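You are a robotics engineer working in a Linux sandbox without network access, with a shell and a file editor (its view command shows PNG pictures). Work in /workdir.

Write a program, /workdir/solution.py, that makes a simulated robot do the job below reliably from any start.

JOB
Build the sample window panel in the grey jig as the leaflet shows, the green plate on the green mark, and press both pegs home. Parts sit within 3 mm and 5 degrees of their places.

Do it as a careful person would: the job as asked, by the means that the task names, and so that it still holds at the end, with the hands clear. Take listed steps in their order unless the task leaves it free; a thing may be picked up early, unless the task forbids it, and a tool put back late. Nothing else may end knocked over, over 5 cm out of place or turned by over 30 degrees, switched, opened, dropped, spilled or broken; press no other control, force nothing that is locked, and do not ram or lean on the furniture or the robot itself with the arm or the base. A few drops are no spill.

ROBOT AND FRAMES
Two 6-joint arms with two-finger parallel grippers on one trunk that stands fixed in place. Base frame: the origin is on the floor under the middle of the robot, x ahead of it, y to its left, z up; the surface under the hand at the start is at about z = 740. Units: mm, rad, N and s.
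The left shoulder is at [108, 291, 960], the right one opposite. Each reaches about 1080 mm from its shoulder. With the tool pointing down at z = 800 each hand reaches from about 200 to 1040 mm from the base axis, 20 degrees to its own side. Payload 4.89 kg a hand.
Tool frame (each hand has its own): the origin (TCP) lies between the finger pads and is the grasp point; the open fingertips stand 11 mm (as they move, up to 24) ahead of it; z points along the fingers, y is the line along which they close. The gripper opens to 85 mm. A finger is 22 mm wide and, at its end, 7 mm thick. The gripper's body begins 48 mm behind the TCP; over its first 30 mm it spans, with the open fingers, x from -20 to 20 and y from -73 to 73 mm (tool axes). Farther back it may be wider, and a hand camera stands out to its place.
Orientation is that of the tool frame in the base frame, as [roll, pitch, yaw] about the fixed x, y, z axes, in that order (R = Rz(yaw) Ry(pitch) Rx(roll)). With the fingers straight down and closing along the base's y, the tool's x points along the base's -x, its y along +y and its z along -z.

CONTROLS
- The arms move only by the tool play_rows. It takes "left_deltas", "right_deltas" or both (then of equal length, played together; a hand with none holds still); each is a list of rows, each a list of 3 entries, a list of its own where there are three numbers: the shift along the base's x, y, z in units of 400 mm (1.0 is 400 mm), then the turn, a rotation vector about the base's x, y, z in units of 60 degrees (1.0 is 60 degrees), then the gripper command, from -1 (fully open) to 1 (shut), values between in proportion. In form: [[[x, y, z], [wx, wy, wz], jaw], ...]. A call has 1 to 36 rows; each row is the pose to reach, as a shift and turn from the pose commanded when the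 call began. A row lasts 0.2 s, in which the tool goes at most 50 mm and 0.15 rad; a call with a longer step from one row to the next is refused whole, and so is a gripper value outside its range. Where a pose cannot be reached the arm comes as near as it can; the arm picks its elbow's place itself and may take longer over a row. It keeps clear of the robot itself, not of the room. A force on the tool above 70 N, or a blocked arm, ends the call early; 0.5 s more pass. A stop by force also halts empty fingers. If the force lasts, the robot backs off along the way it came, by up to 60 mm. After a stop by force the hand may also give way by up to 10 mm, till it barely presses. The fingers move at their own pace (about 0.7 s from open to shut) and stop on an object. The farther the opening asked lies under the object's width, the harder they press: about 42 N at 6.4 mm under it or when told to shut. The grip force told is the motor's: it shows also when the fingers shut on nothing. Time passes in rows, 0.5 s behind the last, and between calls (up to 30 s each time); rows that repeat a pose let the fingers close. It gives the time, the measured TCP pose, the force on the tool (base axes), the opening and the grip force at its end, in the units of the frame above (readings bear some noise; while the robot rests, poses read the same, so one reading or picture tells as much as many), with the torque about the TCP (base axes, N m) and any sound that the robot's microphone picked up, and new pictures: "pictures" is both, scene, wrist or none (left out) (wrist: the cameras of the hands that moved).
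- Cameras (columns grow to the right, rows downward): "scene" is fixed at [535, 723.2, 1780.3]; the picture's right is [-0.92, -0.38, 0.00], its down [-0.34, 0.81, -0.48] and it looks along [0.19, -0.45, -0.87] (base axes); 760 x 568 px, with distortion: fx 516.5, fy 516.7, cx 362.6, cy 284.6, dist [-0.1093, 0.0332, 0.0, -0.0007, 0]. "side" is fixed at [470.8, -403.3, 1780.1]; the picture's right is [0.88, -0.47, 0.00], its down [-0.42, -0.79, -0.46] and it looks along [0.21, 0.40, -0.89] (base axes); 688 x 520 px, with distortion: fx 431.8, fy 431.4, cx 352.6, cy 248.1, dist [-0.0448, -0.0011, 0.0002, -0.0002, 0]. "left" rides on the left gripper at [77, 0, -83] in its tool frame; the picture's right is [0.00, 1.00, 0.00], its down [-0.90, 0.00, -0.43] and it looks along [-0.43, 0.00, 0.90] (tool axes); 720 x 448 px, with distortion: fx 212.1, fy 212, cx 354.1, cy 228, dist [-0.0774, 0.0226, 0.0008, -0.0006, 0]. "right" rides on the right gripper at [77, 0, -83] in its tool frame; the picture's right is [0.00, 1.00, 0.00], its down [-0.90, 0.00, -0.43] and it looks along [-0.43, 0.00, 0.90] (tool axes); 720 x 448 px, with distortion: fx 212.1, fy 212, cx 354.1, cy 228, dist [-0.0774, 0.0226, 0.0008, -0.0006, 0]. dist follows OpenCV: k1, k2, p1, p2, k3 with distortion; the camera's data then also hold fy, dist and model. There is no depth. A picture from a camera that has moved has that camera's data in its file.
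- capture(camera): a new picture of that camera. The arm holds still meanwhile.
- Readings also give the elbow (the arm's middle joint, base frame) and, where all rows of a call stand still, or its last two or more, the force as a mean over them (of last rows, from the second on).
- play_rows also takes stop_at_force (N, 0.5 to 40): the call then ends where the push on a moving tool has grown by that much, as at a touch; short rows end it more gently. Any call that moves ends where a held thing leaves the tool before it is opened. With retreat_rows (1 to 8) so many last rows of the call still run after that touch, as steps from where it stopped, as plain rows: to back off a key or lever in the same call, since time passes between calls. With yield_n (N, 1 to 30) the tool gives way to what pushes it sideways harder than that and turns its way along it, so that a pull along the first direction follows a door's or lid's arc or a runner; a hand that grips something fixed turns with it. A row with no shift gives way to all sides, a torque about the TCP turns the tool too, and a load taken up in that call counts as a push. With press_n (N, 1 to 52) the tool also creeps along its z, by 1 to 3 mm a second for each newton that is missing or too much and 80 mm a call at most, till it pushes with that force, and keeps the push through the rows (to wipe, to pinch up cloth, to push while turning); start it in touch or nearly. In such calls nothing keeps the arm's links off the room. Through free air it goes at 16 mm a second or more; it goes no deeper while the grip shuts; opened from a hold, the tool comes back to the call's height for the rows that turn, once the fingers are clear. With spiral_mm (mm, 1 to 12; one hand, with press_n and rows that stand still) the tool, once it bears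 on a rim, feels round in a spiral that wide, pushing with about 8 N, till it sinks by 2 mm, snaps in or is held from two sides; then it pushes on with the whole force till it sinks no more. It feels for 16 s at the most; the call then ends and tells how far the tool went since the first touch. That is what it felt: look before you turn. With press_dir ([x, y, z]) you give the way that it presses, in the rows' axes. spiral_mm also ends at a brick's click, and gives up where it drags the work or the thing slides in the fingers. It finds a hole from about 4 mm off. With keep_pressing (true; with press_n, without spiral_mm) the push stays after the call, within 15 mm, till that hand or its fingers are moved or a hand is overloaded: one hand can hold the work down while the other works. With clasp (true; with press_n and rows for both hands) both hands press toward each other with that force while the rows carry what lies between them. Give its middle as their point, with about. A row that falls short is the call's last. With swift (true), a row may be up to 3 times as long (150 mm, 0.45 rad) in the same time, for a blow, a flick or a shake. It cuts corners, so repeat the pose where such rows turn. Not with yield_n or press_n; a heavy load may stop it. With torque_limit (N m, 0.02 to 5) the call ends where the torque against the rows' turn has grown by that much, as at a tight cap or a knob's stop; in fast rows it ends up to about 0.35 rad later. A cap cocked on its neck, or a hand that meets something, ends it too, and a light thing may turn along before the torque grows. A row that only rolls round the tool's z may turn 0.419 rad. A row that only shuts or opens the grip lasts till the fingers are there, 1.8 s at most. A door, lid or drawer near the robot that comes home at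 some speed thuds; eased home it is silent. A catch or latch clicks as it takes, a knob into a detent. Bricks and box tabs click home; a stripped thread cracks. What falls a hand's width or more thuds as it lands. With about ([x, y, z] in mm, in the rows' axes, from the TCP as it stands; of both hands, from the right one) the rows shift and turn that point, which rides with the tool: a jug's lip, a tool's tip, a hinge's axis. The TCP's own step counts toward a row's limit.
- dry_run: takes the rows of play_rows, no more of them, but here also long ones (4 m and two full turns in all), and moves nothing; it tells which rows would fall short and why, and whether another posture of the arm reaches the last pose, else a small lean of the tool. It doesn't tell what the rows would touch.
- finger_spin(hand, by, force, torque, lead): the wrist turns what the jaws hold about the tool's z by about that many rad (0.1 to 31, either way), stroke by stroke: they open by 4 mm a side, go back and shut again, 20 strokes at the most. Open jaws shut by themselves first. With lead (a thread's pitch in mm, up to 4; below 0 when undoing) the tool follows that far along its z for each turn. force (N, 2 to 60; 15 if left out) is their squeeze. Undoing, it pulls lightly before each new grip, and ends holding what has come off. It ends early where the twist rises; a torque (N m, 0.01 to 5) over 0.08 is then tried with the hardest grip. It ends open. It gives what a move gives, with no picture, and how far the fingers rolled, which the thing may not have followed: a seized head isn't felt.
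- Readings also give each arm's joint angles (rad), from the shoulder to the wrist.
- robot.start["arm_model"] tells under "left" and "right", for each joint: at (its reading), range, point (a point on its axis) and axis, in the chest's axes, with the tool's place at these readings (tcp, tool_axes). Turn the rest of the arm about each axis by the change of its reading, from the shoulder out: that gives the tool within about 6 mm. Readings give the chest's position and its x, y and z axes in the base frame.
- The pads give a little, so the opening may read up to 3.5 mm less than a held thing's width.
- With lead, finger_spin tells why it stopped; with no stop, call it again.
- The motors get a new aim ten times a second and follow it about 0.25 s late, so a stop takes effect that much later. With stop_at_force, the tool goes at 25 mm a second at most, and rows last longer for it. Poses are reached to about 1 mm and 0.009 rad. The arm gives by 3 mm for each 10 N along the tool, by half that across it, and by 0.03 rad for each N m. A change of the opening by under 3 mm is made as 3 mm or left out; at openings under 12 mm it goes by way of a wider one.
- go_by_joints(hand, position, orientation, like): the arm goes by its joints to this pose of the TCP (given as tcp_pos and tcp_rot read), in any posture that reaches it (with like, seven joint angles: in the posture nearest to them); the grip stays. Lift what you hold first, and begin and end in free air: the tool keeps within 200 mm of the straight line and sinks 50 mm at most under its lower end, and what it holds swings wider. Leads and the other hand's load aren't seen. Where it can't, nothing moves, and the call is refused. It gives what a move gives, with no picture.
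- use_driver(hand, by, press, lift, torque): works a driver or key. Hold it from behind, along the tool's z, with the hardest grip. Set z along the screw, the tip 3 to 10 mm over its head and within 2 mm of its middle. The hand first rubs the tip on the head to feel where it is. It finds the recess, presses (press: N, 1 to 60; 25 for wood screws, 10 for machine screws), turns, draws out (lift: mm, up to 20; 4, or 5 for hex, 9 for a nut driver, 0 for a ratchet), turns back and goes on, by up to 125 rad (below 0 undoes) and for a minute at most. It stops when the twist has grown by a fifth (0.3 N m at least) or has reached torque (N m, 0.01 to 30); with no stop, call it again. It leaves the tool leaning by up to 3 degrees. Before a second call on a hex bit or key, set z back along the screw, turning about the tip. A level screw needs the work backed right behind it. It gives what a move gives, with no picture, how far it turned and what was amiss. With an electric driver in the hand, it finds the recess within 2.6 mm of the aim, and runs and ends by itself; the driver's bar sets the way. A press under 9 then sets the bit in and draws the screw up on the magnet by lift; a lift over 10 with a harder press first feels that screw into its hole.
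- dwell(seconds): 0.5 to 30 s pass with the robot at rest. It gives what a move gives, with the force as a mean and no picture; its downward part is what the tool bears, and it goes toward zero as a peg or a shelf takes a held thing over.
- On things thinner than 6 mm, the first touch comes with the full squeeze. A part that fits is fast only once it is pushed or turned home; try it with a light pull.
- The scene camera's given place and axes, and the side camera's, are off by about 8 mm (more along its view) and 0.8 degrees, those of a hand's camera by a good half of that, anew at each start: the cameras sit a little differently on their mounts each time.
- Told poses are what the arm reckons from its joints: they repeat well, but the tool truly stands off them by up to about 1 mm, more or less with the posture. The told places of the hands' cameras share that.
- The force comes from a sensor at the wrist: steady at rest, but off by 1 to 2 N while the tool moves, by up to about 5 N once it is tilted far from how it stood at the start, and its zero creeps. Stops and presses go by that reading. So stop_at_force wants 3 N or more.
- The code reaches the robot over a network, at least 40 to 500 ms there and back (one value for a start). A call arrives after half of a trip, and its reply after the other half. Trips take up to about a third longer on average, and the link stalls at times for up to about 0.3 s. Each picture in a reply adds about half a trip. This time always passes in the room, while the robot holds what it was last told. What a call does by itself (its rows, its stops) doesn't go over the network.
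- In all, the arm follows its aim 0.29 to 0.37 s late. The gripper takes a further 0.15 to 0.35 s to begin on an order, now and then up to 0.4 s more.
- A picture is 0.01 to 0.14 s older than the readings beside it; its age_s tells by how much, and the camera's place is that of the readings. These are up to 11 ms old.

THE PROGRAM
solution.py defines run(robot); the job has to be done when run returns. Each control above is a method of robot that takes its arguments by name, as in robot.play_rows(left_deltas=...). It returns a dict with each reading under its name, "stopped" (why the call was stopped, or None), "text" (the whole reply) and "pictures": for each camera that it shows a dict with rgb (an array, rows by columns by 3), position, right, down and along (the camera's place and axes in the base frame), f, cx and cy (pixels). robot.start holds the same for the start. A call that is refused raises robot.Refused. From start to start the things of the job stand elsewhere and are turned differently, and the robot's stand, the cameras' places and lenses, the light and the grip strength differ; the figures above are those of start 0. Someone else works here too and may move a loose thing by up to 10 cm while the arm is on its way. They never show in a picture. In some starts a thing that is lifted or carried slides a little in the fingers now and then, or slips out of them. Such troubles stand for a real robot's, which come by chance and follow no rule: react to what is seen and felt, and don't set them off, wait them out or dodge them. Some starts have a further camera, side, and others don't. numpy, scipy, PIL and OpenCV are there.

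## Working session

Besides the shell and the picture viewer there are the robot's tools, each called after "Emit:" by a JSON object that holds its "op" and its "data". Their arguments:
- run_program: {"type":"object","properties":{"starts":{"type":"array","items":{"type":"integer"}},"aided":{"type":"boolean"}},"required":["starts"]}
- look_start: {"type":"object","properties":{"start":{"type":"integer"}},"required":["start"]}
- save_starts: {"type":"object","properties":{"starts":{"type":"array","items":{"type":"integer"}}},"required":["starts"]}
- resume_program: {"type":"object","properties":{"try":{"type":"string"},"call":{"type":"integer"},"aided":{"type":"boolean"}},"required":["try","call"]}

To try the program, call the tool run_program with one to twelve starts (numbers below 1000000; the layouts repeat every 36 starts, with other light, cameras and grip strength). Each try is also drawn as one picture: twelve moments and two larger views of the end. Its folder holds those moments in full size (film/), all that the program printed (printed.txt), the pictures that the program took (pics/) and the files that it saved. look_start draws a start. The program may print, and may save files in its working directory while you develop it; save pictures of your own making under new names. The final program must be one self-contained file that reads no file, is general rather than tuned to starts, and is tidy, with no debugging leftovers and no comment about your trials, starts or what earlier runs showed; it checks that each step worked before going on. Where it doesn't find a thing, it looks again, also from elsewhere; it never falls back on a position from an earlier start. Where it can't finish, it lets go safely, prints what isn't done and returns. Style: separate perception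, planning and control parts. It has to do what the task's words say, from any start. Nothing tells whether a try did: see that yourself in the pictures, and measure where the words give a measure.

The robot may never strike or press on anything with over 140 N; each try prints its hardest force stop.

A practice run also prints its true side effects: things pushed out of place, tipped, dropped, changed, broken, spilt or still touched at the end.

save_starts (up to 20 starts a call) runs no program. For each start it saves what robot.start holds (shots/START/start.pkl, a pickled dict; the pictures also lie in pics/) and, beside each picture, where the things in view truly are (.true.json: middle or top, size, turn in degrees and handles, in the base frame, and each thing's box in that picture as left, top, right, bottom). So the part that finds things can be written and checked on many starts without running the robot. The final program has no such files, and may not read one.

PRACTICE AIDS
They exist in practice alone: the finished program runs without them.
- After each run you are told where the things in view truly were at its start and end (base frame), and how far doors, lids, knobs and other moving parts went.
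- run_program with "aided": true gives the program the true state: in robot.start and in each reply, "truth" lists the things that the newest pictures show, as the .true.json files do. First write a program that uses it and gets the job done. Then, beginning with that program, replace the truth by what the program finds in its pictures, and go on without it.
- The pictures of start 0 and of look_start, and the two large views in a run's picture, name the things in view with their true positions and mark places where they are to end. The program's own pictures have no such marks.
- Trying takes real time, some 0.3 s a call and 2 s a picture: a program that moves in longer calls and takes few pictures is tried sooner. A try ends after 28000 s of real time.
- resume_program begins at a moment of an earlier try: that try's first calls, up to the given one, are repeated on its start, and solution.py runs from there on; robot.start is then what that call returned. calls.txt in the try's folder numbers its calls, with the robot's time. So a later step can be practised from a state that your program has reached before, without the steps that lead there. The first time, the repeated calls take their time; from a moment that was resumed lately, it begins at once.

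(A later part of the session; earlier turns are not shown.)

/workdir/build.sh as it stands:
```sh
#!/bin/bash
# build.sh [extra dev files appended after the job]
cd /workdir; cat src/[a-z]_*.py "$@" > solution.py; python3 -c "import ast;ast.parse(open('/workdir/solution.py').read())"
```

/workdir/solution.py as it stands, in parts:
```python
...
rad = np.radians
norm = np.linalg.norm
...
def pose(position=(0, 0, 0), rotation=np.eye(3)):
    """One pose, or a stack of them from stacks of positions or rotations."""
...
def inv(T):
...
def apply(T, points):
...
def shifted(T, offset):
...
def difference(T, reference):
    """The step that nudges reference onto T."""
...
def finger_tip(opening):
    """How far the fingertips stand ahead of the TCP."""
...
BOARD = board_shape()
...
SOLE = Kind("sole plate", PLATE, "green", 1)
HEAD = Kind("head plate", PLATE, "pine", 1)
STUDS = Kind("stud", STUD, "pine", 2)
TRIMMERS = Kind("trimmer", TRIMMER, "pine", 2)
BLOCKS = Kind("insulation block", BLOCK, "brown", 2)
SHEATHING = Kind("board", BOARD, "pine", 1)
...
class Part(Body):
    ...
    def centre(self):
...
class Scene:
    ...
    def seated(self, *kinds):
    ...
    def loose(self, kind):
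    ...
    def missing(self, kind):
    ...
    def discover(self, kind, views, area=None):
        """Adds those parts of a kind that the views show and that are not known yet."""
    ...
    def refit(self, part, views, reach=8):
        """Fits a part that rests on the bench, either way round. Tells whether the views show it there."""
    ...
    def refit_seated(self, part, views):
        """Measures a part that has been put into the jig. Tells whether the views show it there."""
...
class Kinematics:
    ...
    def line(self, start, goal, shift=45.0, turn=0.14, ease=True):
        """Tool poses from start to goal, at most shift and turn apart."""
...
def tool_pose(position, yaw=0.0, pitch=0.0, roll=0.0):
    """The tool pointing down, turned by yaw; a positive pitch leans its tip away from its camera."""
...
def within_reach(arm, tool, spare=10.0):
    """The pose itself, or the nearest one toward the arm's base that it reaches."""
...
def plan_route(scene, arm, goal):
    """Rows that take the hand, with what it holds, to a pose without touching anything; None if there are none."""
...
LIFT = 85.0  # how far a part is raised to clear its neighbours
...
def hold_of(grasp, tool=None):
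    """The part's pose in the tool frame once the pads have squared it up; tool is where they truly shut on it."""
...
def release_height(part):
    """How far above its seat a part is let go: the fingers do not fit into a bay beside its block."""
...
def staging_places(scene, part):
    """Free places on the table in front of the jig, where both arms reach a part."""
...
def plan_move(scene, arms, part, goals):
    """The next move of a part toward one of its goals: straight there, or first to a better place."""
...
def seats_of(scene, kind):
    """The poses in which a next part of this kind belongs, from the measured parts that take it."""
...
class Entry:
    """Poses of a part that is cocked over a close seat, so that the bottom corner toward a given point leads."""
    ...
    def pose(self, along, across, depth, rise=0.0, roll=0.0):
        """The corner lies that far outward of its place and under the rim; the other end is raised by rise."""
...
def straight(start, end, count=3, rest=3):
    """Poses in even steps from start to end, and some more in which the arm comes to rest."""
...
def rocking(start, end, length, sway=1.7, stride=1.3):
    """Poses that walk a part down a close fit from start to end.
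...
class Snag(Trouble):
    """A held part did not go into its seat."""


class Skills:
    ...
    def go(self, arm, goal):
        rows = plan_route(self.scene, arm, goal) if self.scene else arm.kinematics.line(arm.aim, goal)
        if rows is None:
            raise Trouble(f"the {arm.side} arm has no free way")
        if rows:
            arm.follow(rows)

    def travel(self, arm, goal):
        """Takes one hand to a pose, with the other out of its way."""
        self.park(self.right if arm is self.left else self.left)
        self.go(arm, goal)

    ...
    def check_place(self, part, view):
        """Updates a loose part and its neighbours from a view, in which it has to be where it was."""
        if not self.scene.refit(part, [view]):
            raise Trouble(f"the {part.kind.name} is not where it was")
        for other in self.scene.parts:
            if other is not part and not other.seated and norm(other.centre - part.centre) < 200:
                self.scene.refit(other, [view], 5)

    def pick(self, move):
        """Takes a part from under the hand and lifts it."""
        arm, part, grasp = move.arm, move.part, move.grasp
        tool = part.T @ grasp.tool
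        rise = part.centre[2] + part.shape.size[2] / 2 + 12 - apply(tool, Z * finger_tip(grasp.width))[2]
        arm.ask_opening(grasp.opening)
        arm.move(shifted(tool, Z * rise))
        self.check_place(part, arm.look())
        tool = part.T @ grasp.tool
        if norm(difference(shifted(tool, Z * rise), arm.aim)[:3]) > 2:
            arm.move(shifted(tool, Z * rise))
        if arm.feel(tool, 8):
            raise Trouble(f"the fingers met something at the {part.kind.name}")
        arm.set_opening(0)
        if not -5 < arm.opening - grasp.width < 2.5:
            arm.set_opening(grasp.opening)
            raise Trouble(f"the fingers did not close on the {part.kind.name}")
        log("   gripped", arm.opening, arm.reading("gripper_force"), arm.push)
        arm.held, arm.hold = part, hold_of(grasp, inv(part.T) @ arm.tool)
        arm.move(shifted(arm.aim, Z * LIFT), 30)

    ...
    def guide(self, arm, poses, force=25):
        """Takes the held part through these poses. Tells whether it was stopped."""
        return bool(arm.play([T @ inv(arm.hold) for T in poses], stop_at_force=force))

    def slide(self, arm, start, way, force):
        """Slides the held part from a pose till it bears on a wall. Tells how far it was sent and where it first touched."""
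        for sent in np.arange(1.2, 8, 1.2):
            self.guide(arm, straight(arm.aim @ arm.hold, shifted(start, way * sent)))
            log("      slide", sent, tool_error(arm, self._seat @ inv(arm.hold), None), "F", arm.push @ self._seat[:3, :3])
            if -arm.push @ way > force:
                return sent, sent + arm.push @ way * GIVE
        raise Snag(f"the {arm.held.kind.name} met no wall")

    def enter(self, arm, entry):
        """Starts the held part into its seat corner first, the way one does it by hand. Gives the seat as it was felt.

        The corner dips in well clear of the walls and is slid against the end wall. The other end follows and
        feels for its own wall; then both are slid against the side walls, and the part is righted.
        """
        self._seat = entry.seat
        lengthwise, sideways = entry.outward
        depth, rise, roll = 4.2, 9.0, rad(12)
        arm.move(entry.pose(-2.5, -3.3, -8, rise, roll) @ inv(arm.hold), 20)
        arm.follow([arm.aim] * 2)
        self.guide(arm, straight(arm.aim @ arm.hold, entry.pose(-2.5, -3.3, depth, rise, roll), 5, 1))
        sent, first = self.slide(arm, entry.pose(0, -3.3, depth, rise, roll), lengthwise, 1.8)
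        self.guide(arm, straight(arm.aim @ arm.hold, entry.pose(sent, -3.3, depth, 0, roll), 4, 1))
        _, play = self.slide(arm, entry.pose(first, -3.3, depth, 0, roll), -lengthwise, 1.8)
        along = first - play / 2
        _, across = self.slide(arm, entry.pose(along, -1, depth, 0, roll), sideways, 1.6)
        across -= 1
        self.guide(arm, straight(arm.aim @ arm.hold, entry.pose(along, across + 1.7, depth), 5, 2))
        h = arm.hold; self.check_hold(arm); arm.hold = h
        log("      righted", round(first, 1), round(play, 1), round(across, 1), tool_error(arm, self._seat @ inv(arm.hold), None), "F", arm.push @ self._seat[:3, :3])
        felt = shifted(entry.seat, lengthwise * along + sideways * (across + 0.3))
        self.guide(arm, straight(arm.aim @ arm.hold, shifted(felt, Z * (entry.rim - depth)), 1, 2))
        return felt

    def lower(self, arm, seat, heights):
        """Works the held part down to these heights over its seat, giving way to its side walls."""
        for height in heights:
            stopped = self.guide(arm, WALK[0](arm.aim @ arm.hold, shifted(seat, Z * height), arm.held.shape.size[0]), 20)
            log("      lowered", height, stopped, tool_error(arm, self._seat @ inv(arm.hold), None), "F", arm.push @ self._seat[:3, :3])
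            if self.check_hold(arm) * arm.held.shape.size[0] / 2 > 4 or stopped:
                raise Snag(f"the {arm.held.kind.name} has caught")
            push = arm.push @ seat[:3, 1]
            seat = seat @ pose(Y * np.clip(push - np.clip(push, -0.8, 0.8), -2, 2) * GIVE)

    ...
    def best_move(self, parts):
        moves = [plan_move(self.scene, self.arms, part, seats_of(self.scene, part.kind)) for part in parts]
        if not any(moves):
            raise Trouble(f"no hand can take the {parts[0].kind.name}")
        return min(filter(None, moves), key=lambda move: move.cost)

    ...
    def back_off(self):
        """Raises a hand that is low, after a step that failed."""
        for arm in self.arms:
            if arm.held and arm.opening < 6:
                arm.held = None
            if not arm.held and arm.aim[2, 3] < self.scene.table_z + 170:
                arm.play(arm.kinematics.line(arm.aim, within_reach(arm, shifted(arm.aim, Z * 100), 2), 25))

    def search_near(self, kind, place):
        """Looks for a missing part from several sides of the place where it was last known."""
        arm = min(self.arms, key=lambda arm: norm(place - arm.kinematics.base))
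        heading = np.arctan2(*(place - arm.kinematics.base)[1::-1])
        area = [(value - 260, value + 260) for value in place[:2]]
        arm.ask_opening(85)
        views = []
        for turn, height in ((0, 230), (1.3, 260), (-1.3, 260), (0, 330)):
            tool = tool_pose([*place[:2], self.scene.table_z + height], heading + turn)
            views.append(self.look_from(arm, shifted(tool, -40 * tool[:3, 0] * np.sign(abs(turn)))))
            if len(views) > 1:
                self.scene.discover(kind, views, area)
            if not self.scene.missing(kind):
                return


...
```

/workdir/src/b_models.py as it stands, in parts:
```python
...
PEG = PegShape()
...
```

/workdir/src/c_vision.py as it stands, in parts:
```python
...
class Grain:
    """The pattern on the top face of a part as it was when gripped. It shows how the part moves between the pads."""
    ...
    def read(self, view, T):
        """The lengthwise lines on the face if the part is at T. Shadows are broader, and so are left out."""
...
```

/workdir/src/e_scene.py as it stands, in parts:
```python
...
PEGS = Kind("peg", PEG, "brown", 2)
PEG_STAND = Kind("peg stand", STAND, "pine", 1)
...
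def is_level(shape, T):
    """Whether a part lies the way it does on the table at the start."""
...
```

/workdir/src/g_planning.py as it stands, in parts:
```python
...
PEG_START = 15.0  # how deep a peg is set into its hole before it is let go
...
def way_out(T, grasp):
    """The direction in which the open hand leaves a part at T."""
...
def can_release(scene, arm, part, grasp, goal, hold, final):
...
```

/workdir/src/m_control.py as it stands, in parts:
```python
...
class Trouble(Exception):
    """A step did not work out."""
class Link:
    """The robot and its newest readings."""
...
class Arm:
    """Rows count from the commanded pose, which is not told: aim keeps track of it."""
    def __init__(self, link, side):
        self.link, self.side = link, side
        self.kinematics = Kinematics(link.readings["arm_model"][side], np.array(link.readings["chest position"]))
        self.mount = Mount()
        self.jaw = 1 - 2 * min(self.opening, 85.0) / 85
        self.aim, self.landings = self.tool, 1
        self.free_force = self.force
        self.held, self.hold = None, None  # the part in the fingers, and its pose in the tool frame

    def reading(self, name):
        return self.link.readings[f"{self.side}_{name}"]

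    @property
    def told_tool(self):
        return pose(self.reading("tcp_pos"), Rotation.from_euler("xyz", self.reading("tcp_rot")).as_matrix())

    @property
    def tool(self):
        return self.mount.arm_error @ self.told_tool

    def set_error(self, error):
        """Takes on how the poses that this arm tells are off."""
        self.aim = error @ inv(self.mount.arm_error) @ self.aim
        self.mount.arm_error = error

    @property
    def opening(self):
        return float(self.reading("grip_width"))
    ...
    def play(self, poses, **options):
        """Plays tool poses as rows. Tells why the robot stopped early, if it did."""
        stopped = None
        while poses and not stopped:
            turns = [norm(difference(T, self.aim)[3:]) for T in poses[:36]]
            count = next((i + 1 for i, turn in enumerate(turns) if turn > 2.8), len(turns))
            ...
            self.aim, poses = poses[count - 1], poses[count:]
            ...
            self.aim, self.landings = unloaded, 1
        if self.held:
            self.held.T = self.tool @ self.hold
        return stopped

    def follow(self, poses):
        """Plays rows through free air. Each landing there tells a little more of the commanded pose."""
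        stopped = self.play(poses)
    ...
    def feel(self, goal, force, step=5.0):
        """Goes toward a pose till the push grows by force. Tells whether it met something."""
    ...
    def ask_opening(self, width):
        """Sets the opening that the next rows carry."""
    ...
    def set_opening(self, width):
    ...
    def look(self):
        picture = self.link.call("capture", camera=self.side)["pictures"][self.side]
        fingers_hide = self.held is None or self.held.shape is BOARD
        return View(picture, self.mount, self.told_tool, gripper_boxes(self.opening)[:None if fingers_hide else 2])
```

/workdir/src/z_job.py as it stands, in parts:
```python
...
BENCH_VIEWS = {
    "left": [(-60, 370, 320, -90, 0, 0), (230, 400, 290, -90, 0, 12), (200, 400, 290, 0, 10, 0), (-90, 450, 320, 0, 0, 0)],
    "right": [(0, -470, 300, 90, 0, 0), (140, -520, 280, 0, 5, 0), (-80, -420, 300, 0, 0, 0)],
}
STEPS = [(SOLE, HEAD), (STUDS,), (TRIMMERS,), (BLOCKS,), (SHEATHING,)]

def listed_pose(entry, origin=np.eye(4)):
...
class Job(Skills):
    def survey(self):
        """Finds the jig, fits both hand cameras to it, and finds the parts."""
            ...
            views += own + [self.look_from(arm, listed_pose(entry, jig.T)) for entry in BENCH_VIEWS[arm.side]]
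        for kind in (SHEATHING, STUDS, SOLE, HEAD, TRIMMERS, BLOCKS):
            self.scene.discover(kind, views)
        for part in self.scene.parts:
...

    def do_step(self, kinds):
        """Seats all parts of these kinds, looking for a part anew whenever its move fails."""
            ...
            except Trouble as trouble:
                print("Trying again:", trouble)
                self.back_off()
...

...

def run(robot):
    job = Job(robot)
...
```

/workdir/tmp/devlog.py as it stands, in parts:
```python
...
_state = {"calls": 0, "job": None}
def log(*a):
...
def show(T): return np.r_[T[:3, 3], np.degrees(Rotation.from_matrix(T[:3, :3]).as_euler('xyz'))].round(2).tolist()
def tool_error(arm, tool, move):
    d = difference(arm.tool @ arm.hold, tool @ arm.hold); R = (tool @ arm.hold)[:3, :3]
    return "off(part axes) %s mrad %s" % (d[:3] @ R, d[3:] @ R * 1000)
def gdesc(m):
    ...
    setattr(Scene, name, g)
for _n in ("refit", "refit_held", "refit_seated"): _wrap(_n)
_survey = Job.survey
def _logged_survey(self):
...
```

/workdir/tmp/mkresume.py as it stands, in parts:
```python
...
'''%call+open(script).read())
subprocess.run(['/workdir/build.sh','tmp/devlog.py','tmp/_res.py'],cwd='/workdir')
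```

```bash
cd /workdir; cat > src/n_skills.py <<'EOF'

# ======================================================================================
# Control: skills
# ======================================================================================

GIVE = 0.8  # mm for each N by which the foot of a held part yields


class Snag(Trouble):
    """A held part did not go into its seat."""


class Skills:
    def __init__(self, robot):
        self.link = Link(robot)
        self.left, self.right = self.arms = Arm(self.link, "left"), Arm(self.link, "right")
        self.scene = None

    # ---- moving about ----

    def parking(self, arm):
        return tool_pose(np.array([420, 540, 1050]) * arm.kinematics.mirror)

    def park(self, arm):
        if norm(arm.aim[:3, 3] - self.parking(arm)[:3, 3]) > 20:
            self.go(arm, self.parking(arm))

    def go(self, arm, goal):
        rows = plan_route(self.scene, arm, goal) if self.scene else arm.kinematics.line(arm.aim, goal)
        if rows is None:
            raise Trouble(f"the {arm.side} arm has no free way")
        if rows:
            arm.follow(rows)

    def travel(self, arm, goal):
        """Takes one hand to a pose, with the other out of its way."""
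        self.park(self.right if arm is self.left else self.left)
        self.go(arm, goal)

    def look_from(self, arm, tool):
        self.travel(arm, within_reach(arm, tool))
        return arm.look()

    def nearest_arm(self, point):
        """The arm that is nearest to a point, and the heading from its base to there."""
        arm = min(self.arms, key=lambda arm: norm(point - arm.kinematics.base))
        return arm, np.arctan2(*(point - arm.kinematics.base)[1::-1])

    # ---- taking and leaving ----

    def check_place(self, part, view):
        """Updates a loose part and its neighbours from a view, in which it has to be where it was."""
        if not self.scene.refit(part, [view]):
            raise Trouble(f"the {part.kind.name} is not where it was")
        for other in self.scene.loose():
            if other is not part and is_level(other.shape, other.T) and norm(other.centre - part.centre) < 200:
                self.scene.refit(other, [view], 5)

    def pick(self, move):
        """Takes a part from in front of the hand and lifts it."""
        arm, part, grasp = move.arm, move.part, move.grasp
        out, tool = way_out(part.T, grasp), part.T @ grasp.tool
        rise = max(apply(part.T, part.shape.bulk) @ out) + 12 - apply(tool, Z * finger_tip(grasp.width)) @ out
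        arm.ask_opening(grasp.opening)
        arm.move(shifted(tool, out * rise))
        self.check_place(part, arm.look())
        tool = part.T @ grasp.tool
        if norm(difference(shifted(tool, out * rise), arm.aim) * [1, 1, 1, 50, 50, 50]) > 2:
            arm.move(shifted(tool, out * rise))
        if arm.feel(tool, 8) and (arm.tool - tool)[:3, 3] @ out > 2.5:
            raise Trouble(f"the fingers met something at the {part.kind.name}")
        arm.set_opening(0)
        log("   gripped", arm.opening, arm.reading("gripper_force"), arm.push)
        if not -4 < arm.opening - grasp.width < 4:
            arm.set_opening(grasp.opening)
            raise Trouble(f"the fingers did not close on the {part.kind.name}")
        arm.take(part, hold_of(grasp, inv(part.T) @ arm.tool))
        if move.final and part.kind is not PEGS:
            arm.grain = Grain(part, arm.look(), arm.pads)
        arm.move(shifted(arm.aim, Z * LIFT), 30)

    def release(self, move):
        arm, out = move.arm, way_out(move.part.T, move.grasp)
        arm.held = None
        arm.set_opening(move.grasp.width + 10)
        arm.move(shifted(arm.aim, out * LIFT), 30)

    def set_down(self, move):
        arm = move.arm
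        tool = move.goal @ inv(arm.hold)
        self.travel(arm, shifted(tool, Z * LIFT))
        arm.move(shifted(tool, Z * 35))
        if not arm.feel(shifted(tool, Z * 8), 5):
            arm.feel(shifted(tool, -Z * 10), 4, 1.8)
        log("   set down", tool_error(arm, tool), arm.push)
        move.part.T = move.goal
        self.release(move)

    def press(self, point, force):
        """Presses down on a point with the shut fingers. Tells how far above it they came to rest."""
        arm, heading = self.nearest_arm(point)
        tool = tool_pose(point - Z * -finger_tip(0), heading)
        arm.ask_opening(0)
        self.travel(arm, shifted(tool, Z * 45))
        arm.follow([arm.aim] * 2)
        if arm.feel(shifted(tool, -Z * 8), 4, 3):
            for _ in range(4):
                before = arm.tool[2, 3]
                arm.play([arm.aim] * 8, press_n=force)
                log("   pressed", tool_error(arm, tool), arm.push, arm.link.readings["text"][-200:].replace("\n", " | "))
                if before - arm.tool[2, 3] < 0.7:
                    break
        height = arm.tool[2, 3] - tool[2, 3]
        arm.move(shifted(arm.tool, Z * 60), 20)
        return height

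    # ---- seating ----

    def check_hold(self, arm):
        """Measures how the held part sits in the fingers; gives the angle by which it has swung there."""
        part, before = arm.held, arm.hold
        T = arm.grain.follow(arm.look(), part.T, arm.pads)
        if T is None:
            raise Trouble(f"the {part.kind.name} is not seen in the fingers")
        arm.take(part, inv(arm.tool) @ T)
        log("      hold change", difference(arm.hold, before) * [1, 1, 1, 1e3, 1e3, 1e3])
        return norm(difference(arm.hold, before)[3:])

    def guide(self, arm, poses, force=25):
        """Takes the held part through these poses. Tells whether it was stopped."""
        return bool(arm.play([T @ inv(arm.hold) for T in poses], stop_at_force=force))

    def slide(self, arm, start, way, force):
        """Slides the held part from a pose till it bears on a wall. Tells how far it was sent and where it first touched."""
        for sent in np.arange(1.2, 8, 1.2):
            self.guide(arm, straight(arm.aim @ arm.hold, shifted(start, way * sent)))
            log("      slide", round(sent, 1), tool_error(arm), "F", arm.push @ _state["seat"][:3, :3])
            if -arm.push @ way > force:
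                return sent, sent + arm.push @ way * GIVE
        raise Snag(f"the {arm.held.kind.name} met no wall")

    def enter(self, arm, entry, depth):
        """Starts the held part into its seat corner first, the way one does it by hand. Gives the seat as it was felt.

        The corner dips in well clear of the walls and is slid against the end wall. The other end follows and
        feels for its own wall; then both are slid against the side walls, and the part is righted.
        """
        lengthwise, sideways = entry.outward
        rise, roll, aside = depth + 5, rad(14), -3.5
        arm.move(entry.pose(-2.5, aside, -8, rise, roll) @ inv(arm.hold), 20)
        arm.follow([arm.aim] * 2)
        self.guide(arm, straight(arm.aim @ arm.hold, entry.pose(-2.5, aside, depth, rise, roll), 5, 1))
        sent, first = self.slide(arm, entry.pose(0, aside, depth, rise, roll), lengthwise, 1.8)
        self.guide(arm, straight(arm.aim @ arm.hold, entry.pose(sent, aside, depth, 0, roll), 4, 1))
        _, play = self.slide(arm, entry.pose(first, aside, depth, 0, roll), -lengthwise, 1.8)
        along = first - play / 2
        across = self.slide(arm, entry.pose(along, -2, depth, 0, roll), sideways, 1.6)[1] - 2 + depth * np.tan(roll)
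        self.guide(arm, straight(arm.aim @ arm.hold, entry.pose(along, across + 0.8, depth), 6, 2))
        log("      righted", round(first, 1), round(play, 1), round(across, 1), tool_error(arm), "F", arm.push @ _state["seat"][:3, :3])
        felt = shifted(entry.seat, lengthwise * along + sideways * (across - 0.6))
        self.guide(arm, straight(arm.aim @ arm.hold, shifted(felt, Z * (entry.rim - depth)), 1, 2))
        return felt

    def lower(self, arm, seat, heights):
        """Works the held part down to these heights over its seat, giving way to its side walls."""
        for height in heights:
            stopped = self.guide(arm, rocking(arm.aim @ arm.hold, shifted(seat, Z * height), arm.held.shape.size[0]), 20)
            log("      lowered", height, stopped, tool_error(arm), "F", arm.push @ _state["seat"][:3, :3])
            if self.check_hold(arm) * arm.held.shape.size[0] / 2 > 4 or stopped:
                raise Snag(f"the {arm.held.kind.name} has caught")
            push = arm.push @ seat[:3, 1]
            seat = seat @ pose(Y * np.clip(push - np.clip(push, -0.8, 0.8), -2, 2) * GIVE)
        return seat

    def fit_beam(self, arm, seat, attempt):
        """Takes the held beam from over its seat down into it."""
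        part = arm.held
        entry = Entry(part, seat, arm.kinematics.base)
        if attempt % 2:
            entry = Entry(part, seat, apply(seat, entry.corner * [-1, 1, 1]))
        last = max(release_height(part), 3)
        stages = [height for height in (entry.rim - 14, entry.rim - 36) if height > last + 4]
        seat = self.lower(arm, self.enter(arm, entry, (5.5, 7.0, 4.5)[attempt % 3]), stages + [last])
        if not release_height(part):
            arm.feel(shifted(seat, -Z * 4) @ inv(arm.hold), 7, 1.5)

    def lay_board(self, arm, seat, attempt):
        arm.move(shifted(seat, Z * 16) @ inv(arm.hold), 20)
        arm.feel(shifted(seat, -Z * 4) @ inv(arm.hold), 3.5, 1.5)

    def start_peg(self, arm, seat, attempt):
        """Sets the held peg into its hole, feeling round for it if the tip lands on the rim."""
        goal = shifted(seat, Z * release_height(arm.held)) @ inv(arm.hold)
        arm.move(shifted(goal, Z * (PEG_START + 10)), 20)
        arm.follow([arm.aim] * 2)
        for _ in range(2):
            met = arm.feel(goal, 4, 1.5)
            log("      peg", met, tool_error(arm), arm.push)
            if not met or arm.tool[2, 3] - goal[2, 3] < 3:
                return
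            arm.play([arm.aim] * 3, press_n=8, spiral_mm=4 + 2 * attempt, press_dir=[0, 0, -1])
            log("      spiral", tool_error(arm), arm.push, arm.link.readings["text"][:400].replace("\n", " | "))
            if arm.tool[2, 3] - goal[2, 3] < 3:
                return
            goal = shifted(goal, (arm.tool - goal)[:3, 3] * [1, 1, 0])
        raise Snag("the peg did not find its hole")

    def seat(self, move):
        """Carries the held part to its seat and puts it in."""
        arm, part, seat = move.arm, move.part, move.goal
        put_in = {SHEATHING: self.lay_board, PEGS: self.start_peg}.get(part.kind, self.fit_beam)
        _state["seat"] = seat
        self.travel(arm, shifted(seat, Z * LIFT) @ inv(arm.hold))
        for attempt in range(3):
            if part.kind is not PEGS:
                self.check_hold(arm)
            if not can_release(self.scene, arm, part, move.grasp, seat, arm.hold, True):
                break
            try:
                put_in(arm, seat, attempt)
            except Snag as snag:
                print("Trying again:", snag)
                arm.play(arm.kinematics.line(arm.aim, shifted(arm.aim, Z * (seat[2, 3] + LIFT + 15 - part.centre[2])), 10))
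                continue
            log("   down", tool_error(arm), arm.push)
            part.T, part.seated = seat, True
            return self.release(move)
        raise Trouble(f"the {part.kind.name} does not go in as it is held")

    def confirm(self, move):
        """Makes sure that a part which has been let go in its seat is right down in it."""
        arm, part, seat = move.arm, move.part, move.goal
        x, _, z = part.shape.size / 2
        if part.kind is BLOCKS:
            height = self.press(apply(seat, Z * z), 15)
            log("   block height", round(height, 1))
            home = abs(height) < 3
        elif part.kind is PEGS:
            home = True
        else:
            for _ in range(3):
                seen = self.scene.refit_seated(part, [arm.look()])
                ends = [(x - 25, 0, z), (25 - x, 0, z)]
                off = apply(part.T, ends) - apply(seat, ends)
                log("   seated at", seen, show(inv(self.scene.jig.T) @ part.T), off.ravel())
                home = seen and np.abs(off).max() < (1.6 if part.kind is SHEATHING else 3.0)
                if home or not seen or part.kind is SHEATHING:
                    break
                view_pose = arm.aim
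                self.press(apply(seat, ends)[off[:, 2].argmax()], 20)
                arm.ask_opening(60)
                self.travel(arm, view_pose)
        if not home:
            part.seated = False
            raise Trouble(f"the {part.kind.name} is not home")

    def best_move(self, parts):
        moves = [plan_move(self.scene, self.arms, part, seats_of(self.scene, part.kind)) for part in parts]
        if not any(moves):
            raise Trouble(f"no hand can take the {parts[0].kind.name}")
        return min(filter(None, moves), key=lambda move: move.cost)

    def transfer(self, move):
        """Looks at a part from where it will be taken, plans anew from what is seen, and carries the move out."""
        def hover():
            return shifted(part.T @ move.grasp.tool, way_out(part.T, move.grasp) * LIFT)

        part = move.part
        for _ in range(3):
            arm = move.arm
            arm.ask_opening(85 if is_level(part.shape, part.T) and part.kind is not PEGS else move.grasp.opening)
            self.check_place(part, self.look_from(arm, hover()))
            move = self.best_move([part])
            if move.arm is arm:
                break
        log("move", part.kind.name, gdesc(move), show(part.T))
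        if norm(difference(hover(), move.arm.aim) * [1, 1, 1, 99, 99, 99]) > 25:
            self.travel(move.arm, hover())
        self.pick(move)
        if move.final:
            self.seat(move)
            self.confirm(move)
        else:
            self.set_down(move)

    # ---- setting things right ----

    def put_aside(self, move):
        """Puts the held part down on a free place, so that it can be taken anew."""
        arm, part = move.arm, move.part
        for turns in range(3):
            for place in staging_places(self.scene, part, turns):
                if (place @ inv(arm.hold))[2, 2] < -0.5 and can_release(self.scene, arm, part, move.grasp, place, arm.hold, False):
                    return self.set_down(move._replace(goal=place))
        raise Trouble(f"there is no place to put the {part.kind.name}")

    def back_off(self):
        """Raises a hand that is low, after a step that failed."""
        for arm in self.arms:
            if arm.held and arm.opening < 6:
                arm.held = None
            if not arm.held and arm.aim[2, 3] < self.scene.table_z + 170:
                arm.play(arm.kinematics.line(arm.aim, within_reach(arm, shifted(arm.aim, Z * 100), 2), 25))

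    def search_near(self, kind, place):
        """Looks for a missing part from several sides of the place where it was last known."""
        arm, heading = self.nearest_arm(place)
        area = [(value - 260, value + 260) for value in place[:2]]
        arm.ask_opening(85)
        views = []
        for turn, height in ((0, 230), (1.3, 260), (-1.3, 260), (0, 330)):
            tool = tool_pose([*place[:2], self.scene.table_z + height], heading + turn)
            views.append(self.look_from(arm, shifted(tool, -40 * tool[:3, 0] * np.sign(abs(turn)))))
            if len(views) > 1:
                self.scene.discover(kind, views, area)
            if not self.scene.missing(kind):
                return

EOF
python3 - <<'EOF'
def sub(f,a,b,n=1):
    s=open(f).read(); assert s.count(a)>=1,(f,a); open(f,'w').write(s.replace(a,b) if n==0 else s.replace(a,b,n))
f='src/m_control.py'
sub('src/n_skills.py','point - Z * -finger_tip(0)','point + Z * finger_tip(0)')
sub(f,'''its pose in the tool frame

''','''its pose in the tool frame
        self.grain = None

''')
sub(f,'''    def set_error(self''','''    @property
    def pads(self):
        return self.tool @ pose(Z * 9)

    def take(self, part, hold):
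        self.held, self.hold, part.T = part, hold, self.tool @ hold

    def set_error(self''')
sub(f,'''        if self.held:
            self.held.T = self.tool @ self.hold
        return stopped''','''        if self.held:
            self.held.T = self.tool @ self.hold
            if self.opening < 6 or "left the tool" in (stopped or ""):
                lost, self.held = self.held, None
                raise Trouble(f"the {lost.kind.name} has slipped out of the fingers")
        return stopped''')
sub(f,'self.held is None or self.held.shape is BOARD','self.held is None or self.held.shape in (BOARD, PEG)')
sub('src/n_skills.py','''            if arm.held and arm.opening < 6:
                arm.held = None
''','')
f='src/z_job.py'
sub(f,'(BLOCKS,), (SHEATHING,)]','(BLOCKS,), (SHEATHING,), (PEGS,)]')
sub(f,'TRIMMERS, BLOCKS):\n','TRIMMERS, BLOCKS, PEG_STAND):\n')
s=open(f).read(); a=s.index('    def do_step'); b=s.index('def run(robot)')
s=s[:a]+'''    def find_missing(self, kinds):
        """Looks over the bench anew while parts of these kinds are not known."""
        views = []
        for arm in self.arms:
            if any(self.scene.missing(kind) for kind in kinds):
                arm.ask_opening(85)
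                views += [self.look_from(arm, listed_pose(entry, self.scene.jig.T)) for entry in BENCH_VIEWS[arm.side]]
                for kind in kinds:
                    self.scene.discover(kind, views)
        for kind in kinds:
            if self.scene.missing(kind):
                raise Trouble(f"a {kind.name} was not found")

    def inspect(self, arm):
        """Measures the seated parts anew with the camera of the hand that will add to them."""
        arm.ask_opening(85)
        view = self.look_from(arm, listed_pose((70, 0, 150, 0, -20, 0), self.scene.jig.T))
        for part in self.scene.seated(SHEATHING) or self.scene.seated(SOLE, HEAD, STUDS, TRIMMERS):
            seen = self.scene.refit_seated(part, [view])
            log("   inspected", part.kind.name, seen, show(inv(self.scene.jig.T) @ part.T))

    def do_step(self, kinds):
        """Seats all parts of these kinds, looking for a part anew whenever its move fails."""
        for _ in range(12):
            self.find_missing(kinds)
            parts = self.scene.loose(*kinds)
            if not parts:
                return
            move = self.best_move(parts)
            if move.final and move.part.kind in (SHEATHING, PEGS):
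                self.inspect(move.arm)
                move = self.best_move([move.part])
            try:
                self.transfer(move)
            except Trouble as trouble:
                print("Trying again:", trouble)
                log("TROUBLE", trouble)
                if move.arm.held:
                    self.put_aside(move)
                    continue
                self.back_off()
                self.scene.parts.remove(move.part)
                self.search_near(move.part.kind, move.part.centre)

    def press_pegs(self):
        for peg in self.scene.seated(PEGS):
            height = self.press(peg.centre + Z * PEG.size[0] / 2, 45)
            log("   peg height", round(height, 1))

    def build(self):
        self.survey()
        for kinds in STEPS:
            self.do_step(kinds)
        self.press_pegs()
        for arm in self.arms:
            self.park(arm)


'''+s[b:]
open(f,'w').write(s)
f='tmp/devlog.py'
sub(f,'''def tool_error(arm, tool, move):
''','''def tool_error(arm, tool=None):
    if arm.held is None: return "off %s" % difference(arm.tool, tool)[:3]
    if tool is None: tool = _state["seat"] @ inv(arm.hold)
    if arm.held.shape is PEG: return "off %s" % difference(arm.tool, tool)[:3]
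''')
sub(f,'"refit", "refit_held", "refit_seated"','"refit", "refit_seated"')
sub(f,'''_survey = Job.survey''','''_settle = Grain.settle
def _logged_settle(self, *a):
    r = _settle(self, *a); _state.setdefault("ncc", []).append(round(float(r[0]), 2)); return r
Grain.settle = _logged_settle
_follow = Grain.follow
def _logged_follow(self, *a):
    _state["ncc"] = []; r = _follow(self, *a); log("      grain", _state["ncc"]); return r
Grain.follow = _logged_follow
_survey = Job.survey''')
EOF
./build.sh tmp/devlog.py; python3 -m pyflakes solution.py 2>/dev/null | head
```

```text
(no output)
```

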